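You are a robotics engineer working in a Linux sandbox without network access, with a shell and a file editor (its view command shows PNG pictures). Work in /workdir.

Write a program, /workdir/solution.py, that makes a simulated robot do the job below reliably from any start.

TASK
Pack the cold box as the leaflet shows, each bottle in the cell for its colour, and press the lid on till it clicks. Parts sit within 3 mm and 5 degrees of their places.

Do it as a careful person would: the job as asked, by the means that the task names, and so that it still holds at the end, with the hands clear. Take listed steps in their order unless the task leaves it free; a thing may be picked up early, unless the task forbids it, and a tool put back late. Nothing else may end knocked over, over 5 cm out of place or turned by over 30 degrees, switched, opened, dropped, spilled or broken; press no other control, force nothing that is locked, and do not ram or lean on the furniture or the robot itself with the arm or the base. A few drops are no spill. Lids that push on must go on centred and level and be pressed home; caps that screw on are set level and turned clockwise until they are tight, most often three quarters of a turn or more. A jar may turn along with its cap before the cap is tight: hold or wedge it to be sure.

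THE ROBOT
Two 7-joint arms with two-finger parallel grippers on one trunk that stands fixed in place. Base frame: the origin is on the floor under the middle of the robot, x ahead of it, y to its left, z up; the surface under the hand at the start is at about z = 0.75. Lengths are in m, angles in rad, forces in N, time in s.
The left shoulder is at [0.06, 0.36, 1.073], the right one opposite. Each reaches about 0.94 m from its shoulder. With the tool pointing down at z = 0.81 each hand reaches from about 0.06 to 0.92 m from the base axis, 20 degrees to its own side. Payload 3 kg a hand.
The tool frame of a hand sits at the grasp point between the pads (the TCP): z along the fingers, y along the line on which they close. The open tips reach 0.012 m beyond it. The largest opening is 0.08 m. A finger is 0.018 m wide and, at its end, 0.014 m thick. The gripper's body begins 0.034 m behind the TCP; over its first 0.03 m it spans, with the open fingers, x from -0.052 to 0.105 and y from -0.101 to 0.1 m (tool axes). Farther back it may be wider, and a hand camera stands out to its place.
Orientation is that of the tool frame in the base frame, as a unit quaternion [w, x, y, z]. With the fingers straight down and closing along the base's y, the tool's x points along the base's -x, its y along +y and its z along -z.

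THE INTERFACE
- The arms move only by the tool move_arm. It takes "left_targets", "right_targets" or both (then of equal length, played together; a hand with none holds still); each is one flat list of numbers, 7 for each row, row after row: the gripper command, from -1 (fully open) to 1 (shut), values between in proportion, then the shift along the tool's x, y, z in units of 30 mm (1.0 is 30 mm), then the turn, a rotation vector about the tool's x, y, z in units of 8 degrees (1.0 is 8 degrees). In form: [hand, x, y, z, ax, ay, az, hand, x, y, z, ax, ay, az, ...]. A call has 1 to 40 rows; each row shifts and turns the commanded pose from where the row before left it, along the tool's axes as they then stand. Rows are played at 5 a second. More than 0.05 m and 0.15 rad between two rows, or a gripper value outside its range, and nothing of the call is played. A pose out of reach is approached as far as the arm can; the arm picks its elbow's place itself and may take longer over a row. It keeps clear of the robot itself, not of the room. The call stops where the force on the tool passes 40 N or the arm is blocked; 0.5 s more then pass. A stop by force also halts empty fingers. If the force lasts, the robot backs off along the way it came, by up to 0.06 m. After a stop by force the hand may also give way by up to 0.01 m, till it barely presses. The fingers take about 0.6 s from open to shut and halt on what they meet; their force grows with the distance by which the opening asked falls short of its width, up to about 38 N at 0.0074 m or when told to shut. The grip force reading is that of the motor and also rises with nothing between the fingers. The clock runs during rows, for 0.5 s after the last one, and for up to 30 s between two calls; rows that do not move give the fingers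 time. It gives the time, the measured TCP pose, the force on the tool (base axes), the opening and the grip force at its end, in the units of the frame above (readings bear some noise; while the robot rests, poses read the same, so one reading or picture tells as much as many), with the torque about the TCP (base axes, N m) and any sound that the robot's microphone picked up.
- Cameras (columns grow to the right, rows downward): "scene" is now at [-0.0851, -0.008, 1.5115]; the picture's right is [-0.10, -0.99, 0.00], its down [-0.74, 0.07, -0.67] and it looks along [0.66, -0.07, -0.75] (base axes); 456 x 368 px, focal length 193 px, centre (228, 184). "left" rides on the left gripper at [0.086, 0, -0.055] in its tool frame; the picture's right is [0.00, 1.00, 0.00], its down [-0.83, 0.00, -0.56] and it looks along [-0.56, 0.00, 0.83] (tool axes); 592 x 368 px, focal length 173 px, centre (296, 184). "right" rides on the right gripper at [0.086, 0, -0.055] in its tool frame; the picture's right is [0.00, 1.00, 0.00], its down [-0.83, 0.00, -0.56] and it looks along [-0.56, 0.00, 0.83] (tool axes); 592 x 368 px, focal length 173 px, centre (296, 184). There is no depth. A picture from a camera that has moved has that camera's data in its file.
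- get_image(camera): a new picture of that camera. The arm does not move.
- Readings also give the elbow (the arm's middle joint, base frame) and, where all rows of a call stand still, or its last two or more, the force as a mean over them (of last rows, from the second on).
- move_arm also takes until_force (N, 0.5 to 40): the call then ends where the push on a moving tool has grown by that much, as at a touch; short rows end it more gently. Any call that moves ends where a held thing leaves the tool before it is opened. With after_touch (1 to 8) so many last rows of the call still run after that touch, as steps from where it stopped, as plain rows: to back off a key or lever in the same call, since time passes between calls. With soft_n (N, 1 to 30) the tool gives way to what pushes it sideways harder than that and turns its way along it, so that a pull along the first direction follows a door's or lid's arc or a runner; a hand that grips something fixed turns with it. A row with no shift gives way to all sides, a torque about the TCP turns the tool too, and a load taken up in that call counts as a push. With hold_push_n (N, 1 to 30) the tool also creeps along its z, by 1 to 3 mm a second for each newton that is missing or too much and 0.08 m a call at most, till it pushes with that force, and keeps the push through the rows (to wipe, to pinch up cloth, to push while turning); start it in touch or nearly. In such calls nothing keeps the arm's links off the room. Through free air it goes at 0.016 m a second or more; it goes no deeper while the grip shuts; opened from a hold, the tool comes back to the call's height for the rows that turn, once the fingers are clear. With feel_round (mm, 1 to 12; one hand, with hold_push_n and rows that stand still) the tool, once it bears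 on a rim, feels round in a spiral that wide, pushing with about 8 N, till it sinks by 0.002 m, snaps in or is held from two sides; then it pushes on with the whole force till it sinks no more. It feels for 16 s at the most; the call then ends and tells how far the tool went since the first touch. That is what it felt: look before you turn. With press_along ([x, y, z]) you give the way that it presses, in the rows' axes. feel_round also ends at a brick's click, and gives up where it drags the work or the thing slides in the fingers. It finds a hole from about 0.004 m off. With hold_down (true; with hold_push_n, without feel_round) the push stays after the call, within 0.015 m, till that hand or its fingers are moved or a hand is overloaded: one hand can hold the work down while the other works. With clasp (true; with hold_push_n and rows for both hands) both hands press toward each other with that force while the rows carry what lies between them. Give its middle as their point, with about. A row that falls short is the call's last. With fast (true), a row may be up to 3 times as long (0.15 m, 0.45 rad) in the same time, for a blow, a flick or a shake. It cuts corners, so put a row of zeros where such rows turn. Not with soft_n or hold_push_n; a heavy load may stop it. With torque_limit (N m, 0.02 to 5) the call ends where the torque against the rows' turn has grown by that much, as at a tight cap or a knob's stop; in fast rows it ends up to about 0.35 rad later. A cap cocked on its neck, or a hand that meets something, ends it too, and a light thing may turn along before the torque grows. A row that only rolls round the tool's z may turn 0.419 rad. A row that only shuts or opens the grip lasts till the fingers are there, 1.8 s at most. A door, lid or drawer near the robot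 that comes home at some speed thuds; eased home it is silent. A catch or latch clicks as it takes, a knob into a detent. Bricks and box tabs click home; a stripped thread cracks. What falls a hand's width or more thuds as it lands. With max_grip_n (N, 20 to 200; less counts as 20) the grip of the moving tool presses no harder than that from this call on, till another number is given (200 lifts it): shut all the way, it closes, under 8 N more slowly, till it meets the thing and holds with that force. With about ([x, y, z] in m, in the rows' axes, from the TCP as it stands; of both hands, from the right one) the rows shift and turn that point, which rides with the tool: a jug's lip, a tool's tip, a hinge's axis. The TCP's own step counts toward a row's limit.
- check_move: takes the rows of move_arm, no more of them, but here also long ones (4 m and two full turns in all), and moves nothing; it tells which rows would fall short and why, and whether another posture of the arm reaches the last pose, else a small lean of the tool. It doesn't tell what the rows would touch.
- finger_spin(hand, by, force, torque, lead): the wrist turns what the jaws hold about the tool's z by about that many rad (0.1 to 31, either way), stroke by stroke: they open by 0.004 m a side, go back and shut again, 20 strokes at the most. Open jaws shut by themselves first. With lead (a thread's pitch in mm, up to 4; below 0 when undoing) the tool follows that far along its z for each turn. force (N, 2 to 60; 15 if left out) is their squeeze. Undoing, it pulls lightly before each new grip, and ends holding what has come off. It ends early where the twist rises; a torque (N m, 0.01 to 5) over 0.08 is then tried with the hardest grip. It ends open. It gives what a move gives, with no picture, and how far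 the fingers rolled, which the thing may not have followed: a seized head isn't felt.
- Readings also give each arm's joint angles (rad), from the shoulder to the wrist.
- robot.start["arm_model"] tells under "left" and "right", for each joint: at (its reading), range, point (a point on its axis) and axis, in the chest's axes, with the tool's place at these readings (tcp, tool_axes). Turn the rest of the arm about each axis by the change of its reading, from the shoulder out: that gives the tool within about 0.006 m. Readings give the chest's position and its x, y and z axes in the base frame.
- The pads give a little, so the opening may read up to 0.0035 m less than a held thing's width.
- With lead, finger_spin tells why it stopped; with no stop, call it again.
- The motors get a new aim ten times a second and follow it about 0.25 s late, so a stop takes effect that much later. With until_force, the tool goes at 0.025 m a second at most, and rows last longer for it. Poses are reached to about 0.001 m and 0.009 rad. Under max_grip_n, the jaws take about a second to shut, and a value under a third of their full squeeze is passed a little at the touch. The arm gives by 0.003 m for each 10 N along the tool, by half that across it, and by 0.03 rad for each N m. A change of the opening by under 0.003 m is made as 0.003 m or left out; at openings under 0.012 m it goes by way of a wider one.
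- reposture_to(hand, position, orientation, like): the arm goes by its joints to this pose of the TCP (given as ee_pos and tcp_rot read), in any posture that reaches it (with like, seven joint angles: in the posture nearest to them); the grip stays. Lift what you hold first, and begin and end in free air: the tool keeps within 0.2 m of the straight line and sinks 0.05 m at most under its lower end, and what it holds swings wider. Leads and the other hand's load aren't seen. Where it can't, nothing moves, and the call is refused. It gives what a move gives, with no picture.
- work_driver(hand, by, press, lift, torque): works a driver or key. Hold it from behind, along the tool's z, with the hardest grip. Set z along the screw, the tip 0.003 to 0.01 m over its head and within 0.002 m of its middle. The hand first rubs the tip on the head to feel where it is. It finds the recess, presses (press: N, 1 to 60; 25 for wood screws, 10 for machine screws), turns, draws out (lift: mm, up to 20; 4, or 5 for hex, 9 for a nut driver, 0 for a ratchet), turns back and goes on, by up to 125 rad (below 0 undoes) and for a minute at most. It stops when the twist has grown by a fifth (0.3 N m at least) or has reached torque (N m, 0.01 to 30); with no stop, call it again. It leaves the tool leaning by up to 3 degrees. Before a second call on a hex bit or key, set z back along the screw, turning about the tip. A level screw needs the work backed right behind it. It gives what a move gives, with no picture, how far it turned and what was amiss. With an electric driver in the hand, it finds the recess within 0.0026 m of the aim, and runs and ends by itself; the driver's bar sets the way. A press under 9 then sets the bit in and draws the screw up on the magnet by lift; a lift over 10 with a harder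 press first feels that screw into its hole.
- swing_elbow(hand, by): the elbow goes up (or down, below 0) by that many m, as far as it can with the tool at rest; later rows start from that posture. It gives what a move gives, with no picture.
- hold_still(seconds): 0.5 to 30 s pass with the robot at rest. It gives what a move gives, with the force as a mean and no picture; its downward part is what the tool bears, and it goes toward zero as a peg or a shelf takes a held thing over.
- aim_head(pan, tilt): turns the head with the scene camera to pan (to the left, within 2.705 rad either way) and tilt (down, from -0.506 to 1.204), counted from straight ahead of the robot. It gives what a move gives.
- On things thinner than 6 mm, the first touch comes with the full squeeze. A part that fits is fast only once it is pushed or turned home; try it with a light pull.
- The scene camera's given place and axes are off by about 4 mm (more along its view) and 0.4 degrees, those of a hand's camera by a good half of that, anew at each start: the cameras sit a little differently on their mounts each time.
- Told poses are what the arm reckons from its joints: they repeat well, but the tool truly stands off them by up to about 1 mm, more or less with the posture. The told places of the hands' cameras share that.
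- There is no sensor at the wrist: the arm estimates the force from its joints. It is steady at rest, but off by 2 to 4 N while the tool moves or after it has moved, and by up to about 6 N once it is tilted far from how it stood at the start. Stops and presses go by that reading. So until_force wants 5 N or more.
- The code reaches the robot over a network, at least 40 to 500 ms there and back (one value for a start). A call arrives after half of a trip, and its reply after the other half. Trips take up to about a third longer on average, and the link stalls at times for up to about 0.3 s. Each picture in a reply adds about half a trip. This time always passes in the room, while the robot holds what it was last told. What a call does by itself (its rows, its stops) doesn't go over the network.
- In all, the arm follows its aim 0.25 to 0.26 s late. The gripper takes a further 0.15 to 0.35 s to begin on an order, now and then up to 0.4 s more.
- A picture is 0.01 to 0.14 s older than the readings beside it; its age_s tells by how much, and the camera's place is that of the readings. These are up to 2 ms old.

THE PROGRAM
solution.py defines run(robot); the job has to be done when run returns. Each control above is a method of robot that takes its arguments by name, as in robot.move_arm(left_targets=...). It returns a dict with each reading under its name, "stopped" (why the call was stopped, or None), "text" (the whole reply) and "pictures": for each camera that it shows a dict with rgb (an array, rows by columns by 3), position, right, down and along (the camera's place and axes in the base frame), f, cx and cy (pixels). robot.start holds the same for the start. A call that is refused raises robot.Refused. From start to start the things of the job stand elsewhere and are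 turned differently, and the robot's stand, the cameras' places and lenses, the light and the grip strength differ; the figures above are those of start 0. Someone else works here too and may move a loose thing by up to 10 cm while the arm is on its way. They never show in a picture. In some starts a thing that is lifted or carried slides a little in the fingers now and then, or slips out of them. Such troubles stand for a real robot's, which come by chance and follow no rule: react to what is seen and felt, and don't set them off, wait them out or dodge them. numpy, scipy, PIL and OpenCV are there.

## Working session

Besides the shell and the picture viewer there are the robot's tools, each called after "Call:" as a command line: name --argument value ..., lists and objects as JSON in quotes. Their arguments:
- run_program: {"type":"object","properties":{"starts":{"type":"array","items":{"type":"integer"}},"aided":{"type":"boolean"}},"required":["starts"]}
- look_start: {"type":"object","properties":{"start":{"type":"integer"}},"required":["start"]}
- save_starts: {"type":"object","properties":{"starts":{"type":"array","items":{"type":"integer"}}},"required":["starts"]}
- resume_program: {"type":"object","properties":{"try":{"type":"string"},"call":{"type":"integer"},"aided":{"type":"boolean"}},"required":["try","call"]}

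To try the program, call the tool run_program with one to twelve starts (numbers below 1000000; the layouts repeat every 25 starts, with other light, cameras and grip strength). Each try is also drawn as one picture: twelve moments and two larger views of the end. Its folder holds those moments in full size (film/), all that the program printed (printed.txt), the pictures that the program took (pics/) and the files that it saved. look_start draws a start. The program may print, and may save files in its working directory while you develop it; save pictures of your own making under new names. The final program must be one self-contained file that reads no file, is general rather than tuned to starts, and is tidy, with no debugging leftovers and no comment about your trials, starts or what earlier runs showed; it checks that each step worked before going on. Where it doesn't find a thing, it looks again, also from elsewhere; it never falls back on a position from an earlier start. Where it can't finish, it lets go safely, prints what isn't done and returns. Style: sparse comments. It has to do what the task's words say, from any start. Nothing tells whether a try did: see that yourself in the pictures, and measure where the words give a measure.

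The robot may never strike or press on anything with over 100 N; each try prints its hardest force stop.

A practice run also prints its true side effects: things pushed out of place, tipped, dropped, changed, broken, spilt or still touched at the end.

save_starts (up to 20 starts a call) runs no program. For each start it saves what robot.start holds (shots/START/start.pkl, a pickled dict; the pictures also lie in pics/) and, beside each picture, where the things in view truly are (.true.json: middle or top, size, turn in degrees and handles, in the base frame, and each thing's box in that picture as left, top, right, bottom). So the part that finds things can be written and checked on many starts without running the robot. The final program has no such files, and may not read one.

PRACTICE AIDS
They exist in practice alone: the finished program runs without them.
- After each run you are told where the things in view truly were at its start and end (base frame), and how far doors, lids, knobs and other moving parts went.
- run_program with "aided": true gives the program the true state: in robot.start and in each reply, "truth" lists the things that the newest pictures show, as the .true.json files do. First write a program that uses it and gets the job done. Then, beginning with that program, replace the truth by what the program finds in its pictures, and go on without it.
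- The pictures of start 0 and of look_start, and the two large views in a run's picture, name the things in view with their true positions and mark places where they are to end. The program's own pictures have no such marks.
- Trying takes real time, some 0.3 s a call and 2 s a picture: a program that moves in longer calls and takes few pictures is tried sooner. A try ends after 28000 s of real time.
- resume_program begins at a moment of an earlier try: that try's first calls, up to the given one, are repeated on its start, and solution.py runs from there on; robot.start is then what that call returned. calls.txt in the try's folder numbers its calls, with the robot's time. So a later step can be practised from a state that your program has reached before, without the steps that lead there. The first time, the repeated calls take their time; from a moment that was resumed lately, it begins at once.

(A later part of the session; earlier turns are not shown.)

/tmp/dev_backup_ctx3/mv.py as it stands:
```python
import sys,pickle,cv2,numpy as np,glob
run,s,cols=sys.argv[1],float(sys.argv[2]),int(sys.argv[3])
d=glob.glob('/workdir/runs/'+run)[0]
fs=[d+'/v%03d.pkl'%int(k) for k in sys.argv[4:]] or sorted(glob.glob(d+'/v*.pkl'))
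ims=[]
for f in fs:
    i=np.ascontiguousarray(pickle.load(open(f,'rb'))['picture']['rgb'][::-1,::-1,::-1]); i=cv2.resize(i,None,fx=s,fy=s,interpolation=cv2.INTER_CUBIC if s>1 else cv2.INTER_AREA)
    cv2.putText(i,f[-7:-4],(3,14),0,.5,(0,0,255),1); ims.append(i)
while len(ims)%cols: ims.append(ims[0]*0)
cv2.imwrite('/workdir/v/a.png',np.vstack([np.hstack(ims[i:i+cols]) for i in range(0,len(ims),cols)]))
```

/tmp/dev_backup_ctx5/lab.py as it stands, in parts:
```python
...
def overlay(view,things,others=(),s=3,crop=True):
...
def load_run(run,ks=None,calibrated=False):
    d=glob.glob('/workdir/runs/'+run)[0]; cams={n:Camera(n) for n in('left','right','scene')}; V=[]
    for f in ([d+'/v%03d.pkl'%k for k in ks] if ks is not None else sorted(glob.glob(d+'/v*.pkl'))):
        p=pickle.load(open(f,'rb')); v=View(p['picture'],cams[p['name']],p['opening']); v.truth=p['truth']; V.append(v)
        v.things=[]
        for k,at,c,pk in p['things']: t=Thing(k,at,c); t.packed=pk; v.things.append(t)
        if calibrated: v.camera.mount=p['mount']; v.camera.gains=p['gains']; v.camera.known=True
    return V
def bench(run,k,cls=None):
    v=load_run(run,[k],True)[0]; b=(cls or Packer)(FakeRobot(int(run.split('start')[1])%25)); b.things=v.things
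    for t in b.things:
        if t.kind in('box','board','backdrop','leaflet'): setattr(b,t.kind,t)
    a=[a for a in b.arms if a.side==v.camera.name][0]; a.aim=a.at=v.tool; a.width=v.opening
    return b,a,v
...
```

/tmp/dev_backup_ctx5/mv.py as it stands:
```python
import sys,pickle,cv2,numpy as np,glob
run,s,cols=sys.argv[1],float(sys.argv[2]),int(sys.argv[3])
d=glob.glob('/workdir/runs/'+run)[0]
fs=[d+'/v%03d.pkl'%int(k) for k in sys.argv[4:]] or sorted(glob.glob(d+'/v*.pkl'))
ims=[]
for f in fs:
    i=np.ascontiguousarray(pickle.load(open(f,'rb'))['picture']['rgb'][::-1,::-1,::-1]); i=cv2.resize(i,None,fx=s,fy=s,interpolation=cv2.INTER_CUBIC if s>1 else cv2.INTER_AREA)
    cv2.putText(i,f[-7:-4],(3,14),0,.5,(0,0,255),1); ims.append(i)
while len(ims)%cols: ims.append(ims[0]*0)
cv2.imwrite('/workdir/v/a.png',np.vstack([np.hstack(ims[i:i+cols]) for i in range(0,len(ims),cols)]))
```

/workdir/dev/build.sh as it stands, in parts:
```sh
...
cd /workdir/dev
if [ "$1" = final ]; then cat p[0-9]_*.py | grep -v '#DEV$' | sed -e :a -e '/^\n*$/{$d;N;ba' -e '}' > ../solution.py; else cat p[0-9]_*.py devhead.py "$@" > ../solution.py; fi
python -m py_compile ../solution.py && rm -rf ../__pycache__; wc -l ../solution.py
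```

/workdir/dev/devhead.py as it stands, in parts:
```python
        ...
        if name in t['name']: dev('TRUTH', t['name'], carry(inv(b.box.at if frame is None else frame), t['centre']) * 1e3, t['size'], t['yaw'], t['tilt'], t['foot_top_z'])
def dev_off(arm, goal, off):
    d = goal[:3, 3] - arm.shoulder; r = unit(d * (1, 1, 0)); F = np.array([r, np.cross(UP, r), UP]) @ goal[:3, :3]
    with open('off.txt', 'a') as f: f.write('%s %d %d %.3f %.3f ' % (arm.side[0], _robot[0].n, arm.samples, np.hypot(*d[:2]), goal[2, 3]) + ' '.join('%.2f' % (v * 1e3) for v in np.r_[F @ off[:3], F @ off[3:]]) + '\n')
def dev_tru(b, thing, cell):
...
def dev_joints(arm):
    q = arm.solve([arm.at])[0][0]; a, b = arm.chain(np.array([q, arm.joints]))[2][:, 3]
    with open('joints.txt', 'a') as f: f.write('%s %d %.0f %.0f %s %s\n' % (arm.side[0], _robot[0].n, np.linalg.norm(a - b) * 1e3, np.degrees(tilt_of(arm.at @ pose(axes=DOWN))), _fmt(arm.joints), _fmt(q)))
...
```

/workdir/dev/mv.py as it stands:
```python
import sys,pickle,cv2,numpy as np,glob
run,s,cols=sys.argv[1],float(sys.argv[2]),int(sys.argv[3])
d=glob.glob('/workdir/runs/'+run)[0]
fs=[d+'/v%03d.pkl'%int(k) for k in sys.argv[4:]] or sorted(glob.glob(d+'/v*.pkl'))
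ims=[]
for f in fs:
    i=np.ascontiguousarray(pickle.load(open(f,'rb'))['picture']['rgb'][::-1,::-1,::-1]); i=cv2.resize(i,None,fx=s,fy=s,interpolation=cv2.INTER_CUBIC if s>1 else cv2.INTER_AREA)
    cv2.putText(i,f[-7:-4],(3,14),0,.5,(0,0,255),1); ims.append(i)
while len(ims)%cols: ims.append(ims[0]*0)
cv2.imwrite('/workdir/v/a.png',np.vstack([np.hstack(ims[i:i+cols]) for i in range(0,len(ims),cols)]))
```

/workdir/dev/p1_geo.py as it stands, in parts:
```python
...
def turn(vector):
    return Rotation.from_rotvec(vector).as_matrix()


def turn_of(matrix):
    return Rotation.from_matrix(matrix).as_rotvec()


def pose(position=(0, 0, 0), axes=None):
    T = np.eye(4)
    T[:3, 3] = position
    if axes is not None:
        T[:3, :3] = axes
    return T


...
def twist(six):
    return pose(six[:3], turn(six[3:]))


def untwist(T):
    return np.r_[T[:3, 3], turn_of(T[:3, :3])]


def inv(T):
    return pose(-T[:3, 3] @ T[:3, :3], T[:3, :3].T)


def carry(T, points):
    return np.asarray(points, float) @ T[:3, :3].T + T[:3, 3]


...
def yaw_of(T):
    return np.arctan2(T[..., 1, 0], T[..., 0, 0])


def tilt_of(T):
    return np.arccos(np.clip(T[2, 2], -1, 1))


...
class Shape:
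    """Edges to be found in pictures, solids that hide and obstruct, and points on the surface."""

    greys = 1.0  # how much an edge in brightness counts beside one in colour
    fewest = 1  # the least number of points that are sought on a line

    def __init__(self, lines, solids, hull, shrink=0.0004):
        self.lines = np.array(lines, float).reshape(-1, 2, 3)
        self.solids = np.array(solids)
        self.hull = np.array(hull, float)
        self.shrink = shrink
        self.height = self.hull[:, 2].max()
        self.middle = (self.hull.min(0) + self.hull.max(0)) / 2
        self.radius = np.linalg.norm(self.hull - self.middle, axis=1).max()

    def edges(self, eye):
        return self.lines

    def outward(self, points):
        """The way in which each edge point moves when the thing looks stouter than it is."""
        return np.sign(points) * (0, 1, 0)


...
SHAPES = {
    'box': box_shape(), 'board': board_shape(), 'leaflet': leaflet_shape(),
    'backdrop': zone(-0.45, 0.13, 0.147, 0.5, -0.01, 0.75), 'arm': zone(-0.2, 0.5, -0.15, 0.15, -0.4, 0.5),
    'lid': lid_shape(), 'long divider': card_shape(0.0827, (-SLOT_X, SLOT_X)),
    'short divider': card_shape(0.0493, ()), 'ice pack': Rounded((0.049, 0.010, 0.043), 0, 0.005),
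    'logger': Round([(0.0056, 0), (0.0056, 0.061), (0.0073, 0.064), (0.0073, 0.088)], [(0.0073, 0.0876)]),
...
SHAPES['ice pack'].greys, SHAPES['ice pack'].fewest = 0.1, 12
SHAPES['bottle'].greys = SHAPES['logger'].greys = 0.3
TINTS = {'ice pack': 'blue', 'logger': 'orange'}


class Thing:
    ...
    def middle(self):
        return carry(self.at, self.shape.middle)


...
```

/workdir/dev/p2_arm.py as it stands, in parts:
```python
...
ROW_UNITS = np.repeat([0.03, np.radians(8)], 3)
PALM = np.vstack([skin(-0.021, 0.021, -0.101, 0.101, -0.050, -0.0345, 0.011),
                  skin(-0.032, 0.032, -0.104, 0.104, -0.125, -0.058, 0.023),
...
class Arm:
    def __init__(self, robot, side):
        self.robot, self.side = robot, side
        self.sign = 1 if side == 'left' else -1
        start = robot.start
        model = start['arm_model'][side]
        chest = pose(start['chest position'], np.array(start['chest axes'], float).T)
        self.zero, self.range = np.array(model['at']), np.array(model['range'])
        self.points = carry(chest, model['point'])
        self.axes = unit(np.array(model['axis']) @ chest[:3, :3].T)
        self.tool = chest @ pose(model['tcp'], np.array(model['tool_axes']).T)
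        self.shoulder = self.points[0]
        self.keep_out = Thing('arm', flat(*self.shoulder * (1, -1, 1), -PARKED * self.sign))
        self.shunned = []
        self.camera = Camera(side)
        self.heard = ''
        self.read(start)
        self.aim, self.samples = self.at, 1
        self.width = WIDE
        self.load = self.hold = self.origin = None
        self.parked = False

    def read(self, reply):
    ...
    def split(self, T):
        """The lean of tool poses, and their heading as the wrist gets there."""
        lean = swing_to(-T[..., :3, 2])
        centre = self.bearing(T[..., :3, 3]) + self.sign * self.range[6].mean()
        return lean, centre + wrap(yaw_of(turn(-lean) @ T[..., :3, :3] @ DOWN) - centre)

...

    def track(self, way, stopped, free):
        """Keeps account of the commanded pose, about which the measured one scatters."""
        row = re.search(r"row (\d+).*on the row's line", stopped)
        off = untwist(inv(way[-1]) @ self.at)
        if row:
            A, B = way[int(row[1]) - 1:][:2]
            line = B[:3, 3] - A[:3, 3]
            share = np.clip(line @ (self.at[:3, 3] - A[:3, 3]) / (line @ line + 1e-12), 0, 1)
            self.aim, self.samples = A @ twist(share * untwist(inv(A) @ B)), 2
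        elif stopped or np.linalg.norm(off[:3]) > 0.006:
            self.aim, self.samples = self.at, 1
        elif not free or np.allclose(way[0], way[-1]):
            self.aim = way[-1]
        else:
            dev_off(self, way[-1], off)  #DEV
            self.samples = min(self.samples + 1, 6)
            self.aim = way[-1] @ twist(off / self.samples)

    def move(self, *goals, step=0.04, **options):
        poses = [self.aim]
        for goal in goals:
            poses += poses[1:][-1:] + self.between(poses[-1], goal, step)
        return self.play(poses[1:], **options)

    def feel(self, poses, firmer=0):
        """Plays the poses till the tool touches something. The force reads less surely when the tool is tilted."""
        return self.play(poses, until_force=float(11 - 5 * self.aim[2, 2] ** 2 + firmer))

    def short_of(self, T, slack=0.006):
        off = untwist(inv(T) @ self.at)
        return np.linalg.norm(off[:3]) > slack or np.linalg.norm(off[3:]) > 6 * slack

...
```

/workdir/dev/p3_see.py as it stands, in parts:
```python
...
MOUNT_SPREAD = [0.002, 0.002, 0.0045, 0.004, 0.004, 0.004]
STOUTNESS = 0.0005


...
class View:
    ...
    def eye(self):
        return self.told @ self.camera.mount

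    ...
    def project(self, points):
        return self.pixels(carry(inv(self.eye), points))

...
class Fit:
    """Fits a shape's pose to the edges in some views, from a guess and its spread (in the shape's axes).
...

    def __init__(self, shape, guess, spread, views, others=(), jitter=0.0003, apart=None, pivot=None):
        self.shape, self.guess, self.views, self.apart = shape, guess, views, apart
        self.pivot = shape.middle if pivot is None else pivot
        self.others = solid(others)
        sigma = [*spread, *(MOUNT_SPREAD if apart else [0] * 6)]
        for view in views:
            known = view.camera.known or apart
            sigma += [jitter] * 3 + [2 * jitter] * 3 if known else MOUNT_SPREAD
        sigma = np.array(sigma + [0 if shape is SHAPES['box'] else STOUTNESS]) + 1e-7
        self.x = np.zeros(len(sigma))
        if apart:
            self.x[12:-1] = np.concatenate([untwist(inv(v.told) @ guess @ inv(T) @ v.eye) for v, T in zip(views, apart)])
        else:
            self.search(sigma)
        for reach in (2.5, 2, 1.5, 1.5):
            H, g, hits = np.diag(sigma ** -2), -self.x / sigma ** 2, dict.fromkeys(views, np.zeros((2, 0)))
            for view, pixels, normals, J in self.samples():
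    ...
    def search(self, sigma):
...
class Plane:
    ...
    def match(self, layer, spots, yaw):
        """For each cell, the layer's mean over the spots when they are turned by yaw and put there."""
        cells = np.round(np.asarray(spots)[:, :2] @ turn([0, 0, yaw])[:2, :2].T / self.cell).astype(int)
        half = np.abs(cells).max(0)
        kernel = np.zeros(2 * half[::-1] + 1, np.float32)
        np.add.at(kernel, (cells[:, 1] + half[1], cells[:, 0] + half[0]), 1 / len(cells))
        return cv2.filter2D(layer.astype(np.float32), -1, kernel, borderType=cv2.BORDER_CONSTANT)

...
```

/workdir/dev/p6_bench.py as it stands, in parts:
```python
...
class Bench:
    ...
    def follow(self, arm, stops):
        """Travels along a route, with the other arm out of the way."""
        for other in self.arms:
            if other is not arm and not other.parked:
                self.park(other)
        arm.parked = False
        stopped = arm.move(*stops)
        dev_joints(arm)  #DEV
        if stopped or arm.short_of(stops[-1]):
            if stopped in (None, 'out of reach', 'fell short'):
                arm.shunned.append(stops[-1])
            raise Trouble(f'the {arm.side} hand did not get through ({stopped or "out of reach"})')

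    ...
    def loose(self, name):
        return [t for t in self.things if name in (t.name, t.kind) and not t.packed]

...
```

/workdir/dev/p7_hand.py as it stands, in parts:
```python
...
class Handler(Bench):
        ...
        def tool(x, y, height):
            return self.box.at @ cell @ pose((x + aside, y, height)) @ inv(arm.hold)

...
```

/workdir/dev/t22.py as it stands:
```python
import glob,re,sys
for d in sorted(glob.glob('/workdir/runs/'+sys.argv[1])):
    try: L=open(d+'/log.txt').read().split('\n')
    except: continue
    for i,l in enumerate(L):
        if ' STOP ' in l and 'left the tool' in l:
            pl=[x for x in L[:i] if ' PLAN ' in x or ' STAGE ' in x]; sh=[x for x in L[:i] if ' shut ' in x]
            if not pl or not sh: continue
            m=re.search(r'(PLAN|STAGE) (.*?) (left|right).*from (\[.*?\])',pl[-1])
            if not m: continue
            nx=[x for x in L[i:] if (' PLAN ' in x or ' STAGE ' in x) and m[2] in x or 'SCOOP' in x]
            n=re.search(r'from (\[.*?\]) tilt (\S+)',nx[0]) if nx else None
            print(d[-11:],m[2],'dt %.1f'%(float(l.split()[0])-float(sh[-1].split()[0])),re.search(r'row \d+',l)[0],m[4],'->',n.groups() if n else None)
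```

```bash
cd /workdir/runs; sed -n '/PLAN long/,/PLAN short/p' 036_start55/log.txt | cut -c1-190 | head -40
```

```text
 54.8 #28 v12 PLAN long divider left [0.0 0.0 52.0] lean 0 skew 180 drop 0.028 cost 0.411 from [-30.0 -124.0 0.0] tilt 0.0337 to [0.5 -0.2 15.9]
 64.8 #32 v14 refit long divider [72.3 94.0] 355 [-2.9 1.9 0.3 7.8 -3.3 -3.3] 167 164 1
 70.8 #35 v14 shut 2.5 28.3 [0.2 0.5 51.5]
 74.9 #38 v15 gauge 0.812 175 [-0.0 0.2 -0.0 -15.3 -0.0 -0.1] 87 far 87 [-0.0 0.2 -0.0 -15.3 -0.0 -0.1] 2.5
 76.4 #40 v16 gauge 0.817 175 [-0.0 0.1 -0.0 -14.7 0.0 -1.3] 85.6 far 85.6 [-0.0 0.1 -0.0 -14.7 0.0 -1.3] 2.5
 76.4 #40 v16    true [-3.5 0.7 49.0] tilt 1 span 1 boxerr [0.6 -0.6 -0.3 0.1 -3.4 -1.0]
 94.5 #45 v16 down [0.2 0.1 29.7] [-0.7 1.1 5.8] False
102.5 #50 v18 hung 0.799 204 52.2
102.5 #50 v18 check long divider 0.799 442 [-6.4 0.1 0.3 26.5 17.4 -1.4] [0.3 0.2 0.4 1.7 2.2 1.0] 1
102.5 #50 v18    true [-1.4 0.0 23.0] tilt 17 span 45 boxerr [-0.2 0.1 -0.3 0.1 -3.4 -1.0]
102.5 #50 v18 TROUBLE the long divider stands 48 mm too high
102.5 #50 v18 PLAN long divider left [0.0 0.0 52.0] lean 0 skew 0 drop 0.028 cost 0.076 from [6.8 -1.5 40.0] tilt 17.3 to [0.3 -0.6 15.7]
110.3 #54 v20 refit long divider [90.9 92.8] 425 [-3.4 0.1 0.0 5.8 -7.6 3.1] 253 253 1
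116.4 #57 v20 shut 2.5 28.1 [0.7 0.1 51.8]
120.2 #60 v21 gauge 0.931 127 [-0.0 -0.0 -0.0 -2.2 0.0 -5.9] 82.8 far 82.8 [-0.0 -0.0 -0.0 -2.2 0.0 -5.9] 2.5
121.7 #62 v22 gauge 0.938 126 [-0.0 0.0 -0.0 -3.2 0.0 -4.2] 82.5 far 82.5 [-0.0 0.0 -0.0 -3.2 0.0 -4.2] 2.5
121.7 #62 v22    true [0.7 2.1 48.0] tilt 0 span 0 boxerr [0.2 -0.4 -0.3 0.6 -2.7 3.0]
127.3 #65 v22 down [0.4 0.7 44.8] [-2.5 0.6 3.1] True
127.3 #66 v23    true [0.7 2.1 44.0] tilt 0 span 0 boxerr [0.2 -0.4 -0.3 0.6 -2.7 3.0]
128.6 #68 v24 gauge 0.892 116 [-0.0 0.2 -0.0 7.7 0.0 -1.3] 66.5 far 66.5 [-0.0 0.2 -0.0 7.7 0.0 -1.3] 2.5
128.6 #68 v24    true [2.1 0.7 50.0] tilt 0 span 0 boxerr [0.3 -0.3 -0.3 0.8 -3.5 2.6]
147.8 #74 v24 down [0.3 -0.8 27.6] [-1.7 0.8 1.3] False
154.8 #79 v26 check long divider 0.954 270 [0.3 -0.9 0.6 -8.9 1.3 2.5] [0.2 0.3 0.4 7.3 2.9 1.2] 1
154.8 #79 v26    true [0.0 -0.0 0.0] tilt 0 span -0 boxerr [1.0 -1.0 -0.3 0.8 -3.5 2.6]
154.8 #79 v26 PLAN short divider left [0.0 0.0 55.0] lean 0 skew 180 drop 0.019 cost 0.329 from [-95.0 -180.0 0.0] tilt 0.0337 to [-23.9 -1.1 15.6]
```

```bash
cd /workdir/dev; python t22.py '036*' | cut -c5-
```

```text
start50 pink bottle dt 4.5 row 1 [375.0 82.6 0.1] -> ('[275.0 -36.2 -0.1]', '0.347')
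start50 yellow bottle dt 6.4 row 10 [299.9 104.5 2.5] -> ('[418.9 -23.3 12.7]', '90.8')
start51 ice pack dt 5.9 row 6 [315.0 -147.0 -0.0] -> ('[235.0 -147.0 0.0]', '0.00936')
start51 green bottle dt 6.4 row 8 [350.6 41.6 -0.5] -> ('[250.8 -49.4 -0.4]', '0.179')
start51 yellow bottle dt 7.9 row 8 [274.8 24.0 -0.5] -> None
start52 ice pack dt 1.6 row 4 [235.0 -147.0 0.0] -> ('[234.6 -147.4 0.3]', '0.0754')
start52 ice pack dt 5.3 row 3 [234.6 -147.4 0.3] -> ('[315.0 -147.0 0.0]', '0.0314')
start52 pink bottle dt 6.3 row 8 [270.6 68.2 -0.3] -> ('[199.8 -62.6 0.3]', '0.0677')
start52 yellow bottle dt 3.5 row 2 [282.2 -36.1 0.1] -> ('[281.9 -35.9 -0.1]', '0.183')
start52 yellow bottle dt 3.2 row 4 [281.9 -35.9 -0.1] -> ('[280.8 -34.5 -0.1]', '0.16')
start52 green bottle dt 3.7 row 2 [370.2 71.8 -0.1] -> ('[370.3 71.3 -0.1]', '0.248')
start52 yellow bottle dt 3.9 row 2 [188.2 74.0 -0.5] -> ('[189.6 76.1 -0.5]', '0.19')
start54 ice pack dt 6.6 row 6 [235.0 -147.0 0.0] -> ('[164.3 -64.5 0.4]', '0.196')
start54 pink bottle dt 8.4 row 13 [264.8 74.1 -0.1] -> ('[374.8 -206.3 0.4]', '0.204')
start55 ice pack dt 3.2 row 5 [235.0 -147.0 0.0] -> ('[234.5 -147.0 -0.2]', '0.0792')
start55 ice pack dt 4.8 row 8 [235.0 -147.0 0.0] -> ('[234.5 -147.0 -0.2]', '0.0792')
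start55 pink bottle dt 5.4 row 2 [275.7 -37.0 -0.2] -> ('[274.3 -34.0 -0.6]', '0.229')
start55 yellow bottle dt 6.8 row 10 [387.3 -22.6 -0.8] -> ('[237.0 105.6 2.2]', '42.4')
start55 pink bottle dt 5.7 row 4 [276.0 40.4 -0.5] -> ('[288.3 8.6 -0.1]', '0.184')
start55 pink bottle dt 6.9 row 8 [-210.0 -125.0 0.0] -> ('[31.4 -81.2 36.6]', '89.6')
start55 lid dt 57.6 row 1 [-317.8 -4.1 0.3] -> ('[-317.3 5.4 0.4]', '0.913')
start55 lid dt 5.6 row 3 [-317.8 -4.1 0.3] -> ('[-317.3 5.4 0.4]', '0.913')
start56 pink bottle dt 4.7 row 1 [276.8 41.4 -0.5] -> ('[276.9 44.7 -0.2]', '0.32')
start56 yellow bottle dt 7.1 row 4 [201.3 40.5 -0.2] -> ('[201.9 40.8 0.2]', '0.134')
start56 green bottle dt 5.3 row 5 [179.5 -47.8 -0.0] -> ('[238.9 108.6 4.5]', '50.6')
start56 yellow bottle dt 7.3 row 6 [381.1 -70.3 0.1] -> ('[276.2 -109.8 22.3]', '90.5')
start56 green bottle dt 4.7 row 1 [210.0 -90.0 0.0] -> ('[206.3 -89.0 -0.0]', '0.375')
start56 pink bottle dt 5.2 row 1 [70.8 -125.6 -0.2] -> ('[70.5 -124.7 -0.2]', '0.21')
start56 lid dt 3.4 row 2 [-270.4 -62.9 1.1] -> ('[-271.8 -62.0 1.0]', '0.422')
start57 ice pack dt 3.9 row 4 [315.0 -147.0 0.0] -> ('[315.7 -146.5 0.2]', '0.0491')
start57 pink bottle dt 5.4 row 2 [264.1 84.0 -1.2] -> ('[168.3 -195.9 -0.3]', '0.415')
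start57 yellow bottle dt 7.4 row 10 [95.6 -120.0 -0.0] -> ('[484.1 88.7 -9.9]', '0.774')
start60 ice pack dt 1.3 row 4 [235.0 -147.0 0.0] -> ('[236.4 -147.7 0.3]', '0.0934')
start60 ice pack dt 6.2 row 10 [315.0 -147.0 0.0] -> None
start60 pink bottle dt 5.6 row 5 [276.1 39.7 -0.2] -> ('[254.7 38.4 -0.1]', '0.2')
start60 yellow bottle dt 3.6 row 4 [200.9 41.3 -0.5] -> ('[201.1 41.6 -0.6]', '0.717')
start60 green bottle dt 1.5 row 4 [480.8 58.2 -9.8] -> ('[481.5 57.8 -9.9]', '1.02')
start60 green bottle dt 3.6 row 4 [481.5 57.8 -9.9] -> ('[481.3 58.3 -9.9]', '0.884')
start60 pink bottle dt 7.0 row 13 [359.7 17.1 -0.5] -> ('[61.7 -11.9 13.7]', '12')
start61 ice pack dt 3.4 row 3 [235.0 -147.0 0.0] -> ('[235.3 -147.1 -0.2]', '0.0258')
start61 yellow bottle dt 6.1 row 6 [200.0 41.5 -0.7] -> ('[391.9 -190.7 -5.4]', '0.391')
start61 green bottle dt 5.5 row 2 [215.2 -32.3 -0.3] -> ('[213.5 -31.8 -0.2]', '0.287')
start61 yellow bottle dt 5.1 row 4 [283.0 18.4 21.6] -> ('[296.7 5.7 21.4]', '91.1')
start61 green bottle dt 3.4 row 3 [423.7 80.0 -9.2] -> ('[422.9 79.6 -9.7]', '0.403')
start61 pink bottle dt 5.7 row 5 [277.3 -17.6 -0.5] -> ('[223.4 -17.4 -0.2]', '0.263')
start61 lid dt 6.4 row 10 [-245.0 -160.0 0.0] -> ('[-288.4 -48.8 -9.3]', '0.439')
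start62 pink bottle dt 5.8 row 4 [273.4 78.5 -0.0] -> ('[371.3 -175.2 -0.1]', '0.226')
start62 yellow bottle dt 1.5 row 4 [375.5 -54.3 -0.5] -> ('[374.9 -54.5 -0.5]', '0.339')
start62 yellow bottle dt 5.8 row 4 [374.9 -54.5 -0.5] -> ('[373.1 -56.0 -0.5]', '0.122')
start62 green bottle dt 6.7 row 4 [366.7 51.4 -0.5] -> ('[366.6 51.6 -0.5]', '0.201')
start62 pink bottle dt 4.8 row 1 [275.1 86.1 4.8] -> ('[275.2 85.3 5.0]', '52.6')
start62 lid dt 4.9 row 2 [-310.1 -70.3 0.4] -> ('[-310.8 -69.5 0.6]', '0.183')
```

```bash
cd /workdir/dev; grep -h "refit long" ../runs/03[36]*/log.txt | cut -c1-120 | head -24; cat > t23.py <<'EOF'
from lab import *
V=load_run('036_start55',[13,14],True)
th=V[1].things; t=[x for x in th if x.kind=='long divider'][0]; oth=[x for x in th if x is not t]
sp=np.array((0.002, 0.0015, 0.0007, 0.02, 0.01, 0.012))
for vs in (V,V[:1],V[1:]):
    f=Fit(t.shape,t.at,sp,vs,oth); print(f.matches,(f.moved*1e3).round(1),(f.doubt*1e3).round(1),f.merit,f.x[-1]*1e3)
tr=[x for x in V[0].truth if 'long' in x['name']][0]; print(carry(inv(t.at),tr['centre'])*1e3)
ims=[overlay(v,[t],oth,s=4) for v in V]
f=Fit(t.shape,t.at,sp,V,oth); t.at=f.at
ims+=[overlay(v,[t],oth,s=4) for v in V]
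for i in ims: print(i.shape)
a=np.vstack([cv2.resize(np.ascontiguousarray(i),(900,int(900*i.shape[0]/i.shape[1]))) for i in ims[::2]])
cv2.imwrite('/workdir/v/a.png',a)
EOF
python t23.py
```

```text
 54.2 #32 v14 refit long divider [86.6 95.7] 369 [0.6 -0.3 0.9 1.6 -1.9 -0.0] 196 193 1
 62.8 #33 v14 refit long divider [91.7 93.8] 341 [0.3 0.4 1.0 6.9 -3.3 -0.9] 206 205 1
 58.8 #32 v14 refit long divider [90.2 97.2] 376 [-1.1 0.4 0.5 4.1 0.5 -3.1] 217 205 1
 52.6 #25 v11 refit long divider [95.1 93.2] 339 [0.2 0.1 0.4 1.9 -5.1 -0.8] 195 183 1
 60.4 #33 v14 refit long divider [89.4 91.9] 380 [-0.2 -0.1 0.4 -2.8 -2.2 -1.8] 211 207 1
 62.9 #32 v14 refit long divider [79.1 70.1] 357 [0.1 0.8 0.1 7.2 1.4 -4.3] 130 134 1
 63.4 #32 v14 refit long divider [88.8 90.6] 371 [0.2 0.7 0.3 8.9 -4.0 2.9] 176 176 1
 67.8 #33 v14 refit long divider [85.9 86.5] 386 [0.6 -0.2 0.4 8.6 2.3 1.7] 189 186 1
 75.6 #33 v14 refit long divider [85.0 94.4] 372 [0.5 0.3 1.0 1.4 -2.4 -1.9] 195 195 1
 68.8 #33 v14 refit long divider [94.3 89.7] 375 [0.4 0.2 1.0 5.9 -0.8 -1.1] 211 209 1
 70.9 #33 v14 refit long divider [86.8 95.0] 388 [0.6 -1.0 -0.4 -3.0 -1.0 0.7] 231 233 1
 68.6 #33 v14 refit long divider [83.6 93.4] 378 [0.5 -0.1 0.5 7.3 1.4 -0.2] 191 187 1
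 58.4 #32 v14 refit long divider [85.9 89.9] 379 [0.8 -0.1 0.7 -0.4 -1.8 -0.5] 200 201 1
 52.6 #25 v11 refit long divider [80.0 94.3] 377 [0.2 0.2 0.7 4.9 -2.1 -1.2] 183 185 1
 68.3 #33 v14 refit long divider [90.8 94.5] 341 [0.5 0.0 0.6 6.4 -3.4 -2.1] 200 206 1
 58.5 #25 v11 refit long divider [93.2 91.1] 340 [0.0 -0.1 0.8 2.0 0.9 -0.1] 195 200 1
 64.8 #32 v14 refit long divider [72.3 94.0] 355 [-2.9 1.9 0.3 7.8 -3.3 -3.3] 167 164 1
110.3 #54 v20 refit long divider [90.9 92.8] 425 [-3.4 0.1 0.0 5.8 -7.6 3.1] 253 253 1
 64.7 #33 v14 refit long divider [88.7 90.5] 378 [0.5 0.6 0.8 6.7 -1.5 -1.4] 199 200 1
 71.8 #33 v14 refit long divider [76.6 89.8] 389 [0.3 0.1 0.4 -15.3 -0.2 -5.2] 173 168 1
 61.4 #33 v14 refit long divider [76.8 79.6] 358 [0.4 0.1 -0.0 6.7 0.6 1.6] 128 139 1
 62.4 #33 v14 refit long divider [87.8 91.5] 376 [0.1 0.2 0.6 7.0 -5.7 -3.8] 203 194 1
 61.7 #32 v14 refit long divider [89.6 91.6] 382 [0.2 -1.1 0.6 6.5 -2.0 1.1] 203 206 1
[np.float64(0.7231042512546115), np.float64(0.939521401154054)] [-2.9  1.9  0.3  7.8 -3.3 -3.3] [0.3 0.2 0.3 2.9 1.9 0.9] 166.92730147858146 -1.5103074496810955
[np.float64(0.9226614561508208)] [  0.2  -0.9   1.9 -27.5   0.5   1. ] [0.3 0.4 0.3 4.9 2.6 2.6] 96.22352997616312 -1.3967637011329488
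[np.float64(0.9301397880823495)] [ -0.7  -0.6  -0.2 -17.5  -3.   -3.7] [0.3 0.3 0.6 3.  6.  1. ] 95.38469294420037 0.20341293874782332
[ 0.18946252 -0.47441565 28.07684844]
(255, 864, 3)
(847, 119, 3)
(255, 859, 3)
(836, 118, 3)
```

```bash
cd /workdir/dev; cat > t24.py <<'EOF'
from lab import *
import lab,re
cases=[]
for d in sorted(glob.glob('/workdir/runs/02[45]*')+glob.glob('/workdir/runs/03[36]*')):
    seen=0
    for l in open(d+'/log.txt'):
        m=re.match(r'\s*\S+ #\d+ v(\d+) refit (long|short) divider \[\S+ \S+\]',l)
        if m: cases.append((d.split('/')[-1],int(m[1]),m[2]+' divider'))
print(len(cases))
res={}
for run,k,kind in cases:
    V=load_run(run,[k-1,k],True); th=V[1].things
    t=min((x for x in th if x.kind==kind),key=lambda x:np.linalg.norm((x.middle()-V[1].tool[:3,3])[:2])); oth=[x for x in th if x is not t]
    if tilt_of(t.at)>.1: continue
    tr=min((x for x in V[1].truth+V[0].truth if kind in x['name']),key=lambda x:np.linalg.norm(x['centre']-t.middle()))
    e0=carry(inv(t.at),tr['centre'])*1e3
    for name,st,jit,sp in (('old',.0005,.0003,.002),('st0',.0001,.0003,.002),('st0 j6',.0001,.0006,.002),('j6',.0005,.0006,.002),('st0 j4 sp1',.0001,.0004,.001),('st2 j5 sp1',.0002,.0005,.0012)):
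        lab.STOUTNESS=st
        f=Fit(t.shape,t.at,np.array((sp, .75*sp, 0.0007, 0.02, 0.01, 0.012)),V,oth,jitter=jit)
        e=carry(inv(f.at),tr['centre'])*1e3
        res.setdefault(name,[]).append((e[0],e[1],f.match))
    res.setdefault('prior',[]).append((e0[0],e0[1],0))
for n,r in res.items():
    r=np.array(r); print(n,r.mean(0).round(2),r.std(0).round(2),np.sort(np.abs(r[:,0]))[-4:].round(1),np.sort(np.abs(r[:,1]))[-4:].round(1))
EOF
time python t24.py
```

```text
103
old [ 0.05 -0.07  0.89] [0.6  0.54 0.05] [1.1 1.2 1.6 3.1] [1.2 1.3 1.4 2.4]
st0 [ 0.02 -0.04  0.89] [0.52 0.49 0.05] [1.  1.1 1.3 1.6] [1.1 1.2 1.3 1.4]
st0 j6 [ 0.01 -0.01  0.89] [0.53 0.49 0.05] [1.1 1.2 1.2 1.5] [1.1 1.2 1.2 1.4]
j6 [ 0.01 -0.    0.89] [0.53 0.51 0.05] [1.1 1.2 1.3 1.6] [1.2 1.2 1.3 1.4]
st0 j4 sp1 [ 0.02 -0.01  0.89] [0.5  0.48 0.05] [1.  1.1 1.3 1.6] [1.1 1.2 1.2 1.4]
st2 j5 sp1 [ 0.01 -0.01  0.89] [0.51 0.48 0.05] [1.1 1.1 1.3 1.5] [1.1 1.2 1.2 1.4]
prior [0.09 0.1  0.  ] [0.52 0.56 0.  ] [1.1 1.1 1.1 1.2] [1.2 1.3 1.4 1.6]
real	0m24.022s
user	0m44.763s
sys	0m0.857s
```

```bash
cd /workdir/dev; python - <<'EOF'
p='p1_geo.py'; s=open(p).read()
s=s.replace("""    fewest = 1  # the least number of points that are sought on a line
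""","""    fewest = 1  # the least number of points that are sought on a line
    stoutness = 0.0005  # how much stouter or slimmer than it is it may look
""")
s=s.replace("""SHAPES['bottle'].greys = SHAPES['logger'].greys = 0.3
""","""SHAPES['bottle'].greys = SHAPES['logger'].greys = 0.3
SHAPES['box'].stoutness = SHAPES['long divider'].stoutness = SHAPES['short divider'].stoutness = 0
""")
open(p,'w').write(s)
p='p3_see.py'; s=open(p).read()
s=s.replace("STOUTNESS = 0.0005\n","").replace("[0 if shape is SHAPES['box'] else STOUTNESS]","[shape.stoutness]").replace("jitter=0.0003, apart","jitter=0.0004, apart")
open(p,'w').write(s)
EOF
cd ../runs; tac 036_start57/log.txt | sed '/made-up/q' | tac | grep -v -E 'steady|true|gauge|still|bottle (pink|green)' | cut -c1-330 | head -16; echo;  tac 036_start54/log.txt | sed '/made-up/q' | tac | grep -v -E 'steady|true|gauge|still|bottle (yellow|green)' | cut -c1-300 | head -20
```

```text
530.9 #241 v66 TROUBLE the right hand did not get through (made-up: the held thing left the tool)
560.4 #259 v73 bottle yellow 0.727 0.303 [-0.4 16.3 46.3] 0.529
560.4 #259 v73 bottle yellow 0.724 0.649 [483.2 88.5 35.8] 0.414
560.4 #259 v73 bottle yellow 0.468 0.164 [511.0 117.2 27.7] 70.1
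560.4 #259 v73 fallen yellow bottle 0.431 241 [-26.1 31.1 42.1] [0.5 -0.4 0.8]
560.4 #259 v73    pack [257.2 136.0 28.8] tilt 64 z [-15.0 72.0]
560.4 #259 v73    pack [-4.5 23.0 62.0] tilt 0 z [16.0 108.0]
560.4 #259 v73    pack [185.0 -56.3 46.0] tilt 0 z [0.0 92.0]
560.4 #259 v73    pack [483.4 89.3 36.8] tilt 0 z [-9.0 83.0]
560.4 #259 v73    pack [338.5 66.0 45.9] tilt 0 z [0.0 92.0]
560.4 #259 v73    pack [-53.3 26.5 62.1] tilt 0 z [16.0 108.0]
573.8 #265 v76 bottle yellow 0.772 0.631 [483.4 88.4 35.8] 0.572
573.8 #265 v76 bottle yellow 0.725 0.291 [-2.4 15.6 45.2] 0.302
573.8 #265 v76 bottle yellow 0.452 0.216 [508.3 118.7 18.7] 74.2
573.8 #265 v76 fallen yellow bottle 0.481 303 [-27.8 30.0 45.4] [0.5 -0.4 0.8]
573.8 #265 v76    pack [257.2 136.0 28.8] tilt 64 z [-15.0 72.0]

470.1 #191 v52 TROUBLE the left hand did not get through (made-up: the held thing left the tool)
506.1 #210 v59 bottle pink 0.758 0.899 [375.0 -206.1 46.4] 0.204
506.1 #210 v59 bottle pink 0.754 0.567 [-54.2 23.1 45.1] 0.29
506.1 #210 v59 PLAN pink bottle left [0.0 0.0 86.5] lean -12 skew 45 drop 0 cost 0.493 from [374.8 -206.3 0.4] tilt 0.204 to [-51.7 25.3 16.1]
522.7 #212 v59 STRAIGHTENED left [-5.9 -5.2 -0.1 25.8 -0.1 10.8 0.1]
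526.4 #214 v60 refit pink bottle [84.5] 104 [0.0 0.3 0.3 -4.7 10.4 -0.0] 53 52.6 1
533.5 #217 v60 shut 29 29.6 [-0.0 -0.2 87.3]
540.3 #219 v60 TROUBLE the left hand did not get through (out of reach)
547.5 #222 v61 TROUBLE the left hand did not get through (out of reach)
554.4 #226 v62 set -0.301 [-0.1 0.1 -0.8]
561.7 #229 v62 SOUND heard thud
574.3 #235 v65 calib 0.02 0.941 1.88 [-0.7 1.2 1.4 0.6 -2.2 -1.7]
574.3 #235 v65 calib 0.0006 0.947 0.218 [-1.2 -0.1 2.4 0.5 -2.5 -1.5]
602.3 #249 v72 bottle pink 0.572 0.546 [-55.0 23.9 46.7] 0.366
602.3 #249 v72 fallen pink bottle 0.589 110 [-81.8 41.2 71.9] [0.6 -0.4 0.7]
602.3 #249 v72    pack [-54.5 22.6 62.0] tilt 0 z [16.0 108.0]
602.3 #249 v72    pack [456.6 -39.5 11.7] tilt 90 z [-17.0 41.0]
602.3 #249 v72    pack [452.7 -97.5 11.7] tilt 90 z [-14.0 39.0]
602.3 #249 v72    pack [199.4 41.0 45.8] tilt 0 z [0.0 92.0]
602.3 #249 v72    pack [458.4 49.5 11.7] tilt 90 z [-13.0 37.0]
```

```bash
cd /workdir/runs; tac 036_start57/log.txt | sed '/made-up/q' | tac | grep -E 'PLAN|STAGE|TROUB|REACH|STRAI|refit|shut|set' | cut -c1-200 | head -14; tail -4 036_start57/joints.txt; grep -E '^l (21[5-9]|22[0-6]) ' 036_start54/joints.txt
```

```text
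530.9 #241 v66 TROUBLE the right hand did not get through (made-up: the held thing left the tool)
595.7 #272 v79 PLAN yellow bottle right [0.0 0.0 86.5] lean -12 skew 120 drop 0 cost 0.191 from [484.1 88.7 -9.9] tilt 0.774 to [-0.4 25.1 15.2]
612.3 #275 v80 refit yellow bottle [61.6] 102 [-0.2 -0.7 -0.1 -5.5 5.5 0.0] 31.4 31.5 1
618.5 #278 v80 shut 29.3 30.1 [0.5 0.1 86.3]
628.2 #280 v80 TROUBLE the right hand did not get through (out of reach)
637.9 #283 v81 TROUBLE the right hand did not get through (out of reach)
643.3 #287 v82 set 5.7 [-0.5 2.4 -1.3]
667.8 #303 v89 PLAN yellow bottle right [0.0 0.0 86.5] lean 0 skew 150 drop 0 cost 0.26 from [481.8 88.2 -10.5] tilt 0.165 to [-0.4 25.1 15.2]
675.9 #305 v90 refit yellow bottle [77.2] 108 [0.7 -0.5 -0.4 -6.6 -1.4 0.0] 43.9 43.8 1
682.1 #308 v90 shut 29.1 30.2 [-0.4 -0.1 86.9]
689.3 #310 v90 TROUBLE the right hand did not get through (out of reach)
696.7 #313 v91 TROUBLE the right hand did not get through (out of reach)
702.8 #317 v92 set -0.101 [-1.7 1.7 0.7]
731.0 #333 v98 STRAIGHTENED right [-5.8 -5.2 -0.1 25.9 -0.1 10.8 0.1]
r 406 13 6 [0.4 0.3 0.2 1.7 -0.0 1.2 0.3] [0.5 0.3 0.0 1.7 0.0 1.2 0.3]
r 408 5 0 [0.0 -0.1 -0.2 2.7 -0.0 0.5 1.2] [-0.2 -0.1 0.0 2.7 -0.0 0.5 1.1]
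r 414 15 1 [0.3 0.8 0.1 1.1 -0.1 1.2 0.2] [0.4 0.8 0.0 1.1 -0.0 1.2 0.2]
r 417 1 0 [-0.0 0.0 -0.2 2.7 0.0 0.4 1.1] [-0.2 0.0 0.0 2.7 0.0 0.4 1.1]
l 219 2 12 [-0.3 0.1 -0.1 2.3 -0.2 0.9 -1.0] [-0.3 0.1 0.0 2.3 -0.2 0.9 -1.0]
l 222 30 13 [0.2 -0.2 0.6 2.8 0.2 0.7 -0.1] [0.8 -0.1 0.0 2.8 0.0 0.7 0.0]
l 225 34 13 [0.2 -0.2 0.6 2.8 0.2 0.7 -0.1] [0.8 -0.2 0.0 2.8 -0.0 0.7 0.0]
```

```bash
cd /workdir/runs; grep -E '^r (27[5-9]|28[0-7]|30[5-9]|31[0-7]) ' 036_start57/off.txt; grep -E '^l (21[4-9]|22[0-6]) ' 036_start54/off.txt; sed -n '278,284p' 036_start57/calls.txt; cd ../dev; python mv.py 036_start57 1.0 2 80 81 82 91
```

```text
r 276 6 0.406 0.884 0.40 0.27 -0.03 -2.54 1.93 -3.00
r 279 6 0.406 0.887 0.61 0.38 -0.53 -2.33 1.60 -4.47
r 286 1 0.407 0.866 0.15 0.47 -0.30 1.76 4.40 0.56
r 306 6 0.407 0.883 0.55 -0.84 0.24 -4.20 1.74 -1.20
r 309 6 0.407 0.886 -0.26 -0.12 0.20 1.55 -1.12 0.97
r 316 1 0.406 0.867 -0.07 -0.55 -1.20 2.36 2.45 2.73
l 215 2 0.328 0.893 -0.01 0.12 0.62 -1.23 -1.66 -4.32
l 218 3 0.328 0.896 -0.85 0.07 0.41 -0.53 -1.22 -0.28
l 225 1 0.328 0.877 0.22 -0.79 -0.30 1.37 -0.45 2.52
278 618.5 s move_arm
279 620.0 s move_arm
280 628.2 s move_arm
281 629.5 s hold_still
282 629.7 s get_image
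283 637.9 s move_arm
284 639.1 s hold_still
```

```bash
cd /workdir/dev; cat > t25.py <<'EOF'
from lab import *
for run,ks in (('036_start57',(81,82,91,92)),('036_start54',(61,62))):
  for k in ks:
    b,a,v=bench(run,k); L=inv(b.box.at)@v.tool; print(run,k,(L[:3,3]*1e3).round(1),L[:3,2].round(3),np.degrees(yaw_of(L)).round(1), np.linalg.norm((v.tool[:3,3]-a.shoulder)[:2]).round(3))
EOF
python t25.py; grep -E '^[rl] (280|283|310|313) ' ../runs/036_start57/joints.txt
```

```text
036_start57 81 [ -0.9  24.9 189.4] [ 0.139  0.149 -0.979] 44.6 0.763
036_start57 82 [484.1  91.4 101.3] [ 0.111 -0.186 -0.976] -59.6 0.409
036_start57 91 [ -1.1  26.9 189.8] [-0.006  0.001 -1.   ] -30.1 0.764
036_start57 92 [484.  86. 102.] [ 0.018 -0.015 -1.   ] -29.9 0.404
036_start54 61 [-52.   28.6 190.2] [-0.147 -0.139 -0.979] -135.1 0.502
036_start54 62 [ 377.7 -204.8  110.1] [-0.152 -0.159 -0.975] -134.9 0.329
r 280 20 12 [0.6 0.9 -0.2 1.0 0.0 1.3 -1.1] [0.5 0.9 0.0 1.0 -0.2 1.4 -1.0]
r 283 26 12 [0.5 0.1 -0.7 2.5 0.1 0.7 -0.0] [-0.2 0.1 0.0 2.6 0.0 0.7 0.0]
r 310 55 0 [0.8 0.9 -0.5 1.1 0.4 1.2 -0.0] [0.4 0.8 0.0 1.1 -0.0 1.2 0.2]
r 313 15 1 [0.9 0.0 -1.1 2.7 0.1 0.4 -0.5] [-0.2 0.0 0.0 2.7 -0.0 0.4 -0.4]
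```

```bash
cd /workdir/dev; python - <<'EOF'
p='p2_arm.py'; s=open(p).read()
a=s.index("    def track(self"); b=s.index("    def move(self")
s=s[:a]+'''    def track(self, way, stopped, free):
        """Keeps account of the commanded pose, about which the measured one scatters.

        An error in its axes shows as a drift over a long way, so a Kalman filter follows both.
        """
        row = re.search(r"row (\\d+).*on the row's line", stopped)
        drift = np.eye(6)
        drift[:3, 3:] = np.cross(way[-1][:3, 3] - way[0][:3, 3], np.eye(3))
        self.doubt = drift @ self.doubt @ drift.T + 0.01 * SCATTER
        if row:
            A, B = way[int(row[1]) - 1:][:2]
            line = B[:3, 3] - A[:3, 3]
            share = np.clip(line @ (self.at[:3, 3] - A[:3, 3]) / (line @ line + 1e-12), 0, 1)
            self.aim = A @ twist(share * untwist(inv(A) @ B))
            self.doubt[:3, :3] += SCATTER[:3, :3]
        elif stopped or self.short_of(way[-1], 0.015):
            self.aim, self.doubt = self.at, SCATTER
        elif not free or np.allclose(way[0], way[-1]):
            self.aim = way[-1]
        else:
            dev_off(self, way[-1], untwist(inv(way[-1]) @ self.at), way[0])  #DEV
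            miss = np.r_[self.at[:3, 3] - way[-1][:3, 3], turn_of(self.at[:3, :3] @ way[-1][:3, :3].T)]
            gain = self.doubt @ np.linalg.inv(self.doubt + SCATTER)
            error, self.doubt = gain @ miss, self.doubt - gain @ self.doubt
            self.aim = pose(way[-1][:3, 3] + error[:3], turn(error[3:]) @ way[-1][:3, :3])

'''+s[b:]
s=s.replace("self.aim, self.samples = self.at, 1","self.aim, self.doubt = self.at, SCATTER")
s=s.replace("PALM = np","SCATTER = np.diag(np.repeat([0.001, 0.005], 3) ** 2)\nPALM = np",1)
open(p,'w').write(s)
p='p6_bench.py'; s=open(p).read()
s=s.replace("""        stopped = arm.move(*stops)
        dev_joints(arm)  #DEV
""","""        stopped = arm.move(*stops)
        if not stopped and arm.short_of(stops[-1], 0.004):
            stopped = arm.move(stops[-1])
        dev_joints(arm)  #DEV
""")
open(p,'w').write(s)
p='devhead.py'; s=open(p).read()
s=s.replace("def dev_off(arm, goal, off):","def dev_off(arm, goal, off, start):").replace("_robot[0].n, arm.samples, np.hypot","_robot[0].n, 1e3 * np.linalg.norm(goal[:3, 3] - start[:3, 3]), np.hypot")
open(p,'w').write(s)
EOF
python - <<'EOF'
import numpy as np
d=np.array([1.,2,3]); th=np.array([.1,-.2,.05]); print(np.cross(d,np.eye(3))@th, np.cross(th,d))
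import glob
A=np.array([[float(x) for x in l.split()[1:]] for f in glob.glob('/workdir/runs/03[36]*/off.txt') for l in open(f)])
print(len(A),A[:,4:].mean(0).round(2),A[:,4:].std(0).round(2)); print(np.percentile(np.linalg.norm(A[:,4:7],axis=1),[50,90,99]))
EOF
grep -n samples p*.py
```

```text
[-0.7  -0.25  0.4 ] [-0.7  -0.25  0.4 ]
3993 [-0.03 -0.02 -0.06  0.03  0.17 -0.03] [0.56 0.62 0.85 2.73 2.79 3.02]
[0.8694826  1.70505124 3.54532526]
p3_see.py:168:            for view, pixels, normals, J in self.samples():
p3_see.py:187:    def samples(self):
p3_see.py:206:        samples = list(self.samples())
p3_see.py:207:        if samples:
p3_see.py:208:            effects = np.vstack([J for *_, J in samples]) * sigma
p3_see.py:210:            slopes = [view.slopes(pixels, normals, reach, self.shape.greys) for view, pixels, normals, _ in samples]
```

```bash
cd /workdir/dev; cat > t26.py <<'EOF'
from lab import *
import re
ims=[]
for run in sys.argv[1:]:
    L=open(f'/workdir/runs/{run}/log.txt').read().split('\n')
    i=[j for j,l in enumerate(L) if 'no grip' in l][0]; k=int(re.search(r' v(\d+)',L[i])[1]); c=int(re.search(r'#(\d+)',L[i])[1])
    b,a,v=bench(run,k); print(run,k,c,'leaflet',(inv(b.board.at)@b.leaflet.at)[:3,3].round(3))
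    for t in b.loose('bottle'):
        T=inv(b.board.at)@t.at
        if tilt_of(T)>.1 or abs(T[0,3])<.12: print('  ',t.name,(carry(T,t.shape.middle)*1e3).round(),T[:3,2].round(2))
    best=None
    for j in range(k-6,k+1):
        w=load_run(run,[j],True)[0]; px=w.project(carry(b.box.at,(.16,.05,.04)))
        if (px>(150,70)).all() and (px<(440,230)).all():
            s=np.linalg.norm(w.eye[:3,3]-carry(b.box.at,(.16,.0,.04)))
            if best is None or s<best[0]: best=(s,w,px)
    _,w,px=best; x,y=px.astype(int); im=w.rgb[max(0,y-75):,max(0,x-125):][:150,:250][::-1,::-1,::-1].clip(0,255).astype(np.uint8)
    ims.append(cv2.resize(im,(600,360),interpolation=cv2.INTER_CUBIC))
while len(ims)%2: ims.append(ims[0]*0)
cv2.imwrite('/workdir/v/a.png',np.vstack([np.hstack(ims[i:i+2]) for i in range(0,len(ims),2)]))
EOF
python t26.py 036_start50 036_start51 036_start52 036_start60
```

```text
036_start50 79 304 leaflet [ 0.349  0.232 -0.006]
   green bottle [51. 25. 62.] [0. 0. 1.]
   pink bottle [394. 130.  34.] [-0.13  0.77  0.63]
   yellow bottle [153.  79.  21.] [ 0.1  -0.92  0.38]Traceback (most recent call last):
  File "/workdir/dev/t26.py", line 17, in <module>
    _,w,px=best; x,y=px.astype(int); im=w.rgb[max(0,y-75):,max(0,x-125):][:150,:250][::-1,::-1,::-1].clip(0,255).astype(np.uint8)
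    ^^^^^^
TypeError: cannot unpack non-iterable NoneType object
```

```bash
cd /workdir/dev; sed -i 's/(px>(150,70)).all() and (px<(440,230)).all()/(px>(100,30)).all() and (px<(490,290)).all()/; s/range(k-6,k+1)/range(k-9,k+1)/' t26.py; python t26.py 036_start50 036_start51 036_start52 036_start60
```

```text
036_start50 79 304 leaflet [ 0.349  0.232 -0.006]
   green bottle [51. 25. 62.] [0. 0. 1.]
   pink bottle [394. 130.  34.] [-0.13  0.77  0.63]
   yellow bottle [153.  79.  21.] [ 0.1  -0.92  0.38]
036_start51 87 305 leaflet [ 0.348  0.23  -0.005]
   green bottle [170. 121.  11.] [-0.98  0.2  -0.01]
036_start52 130 459 leaflet [ 0.346  0.235 -0.005]
   green bottle [ -1. -27.  61.] [-0. -0.  1.]
   pink bottle [145. 124.  12.] [ 0.94  0.34 -0.01]
036_start60 129 454 leaflet [ 0.354  0.213 -0.006]
```

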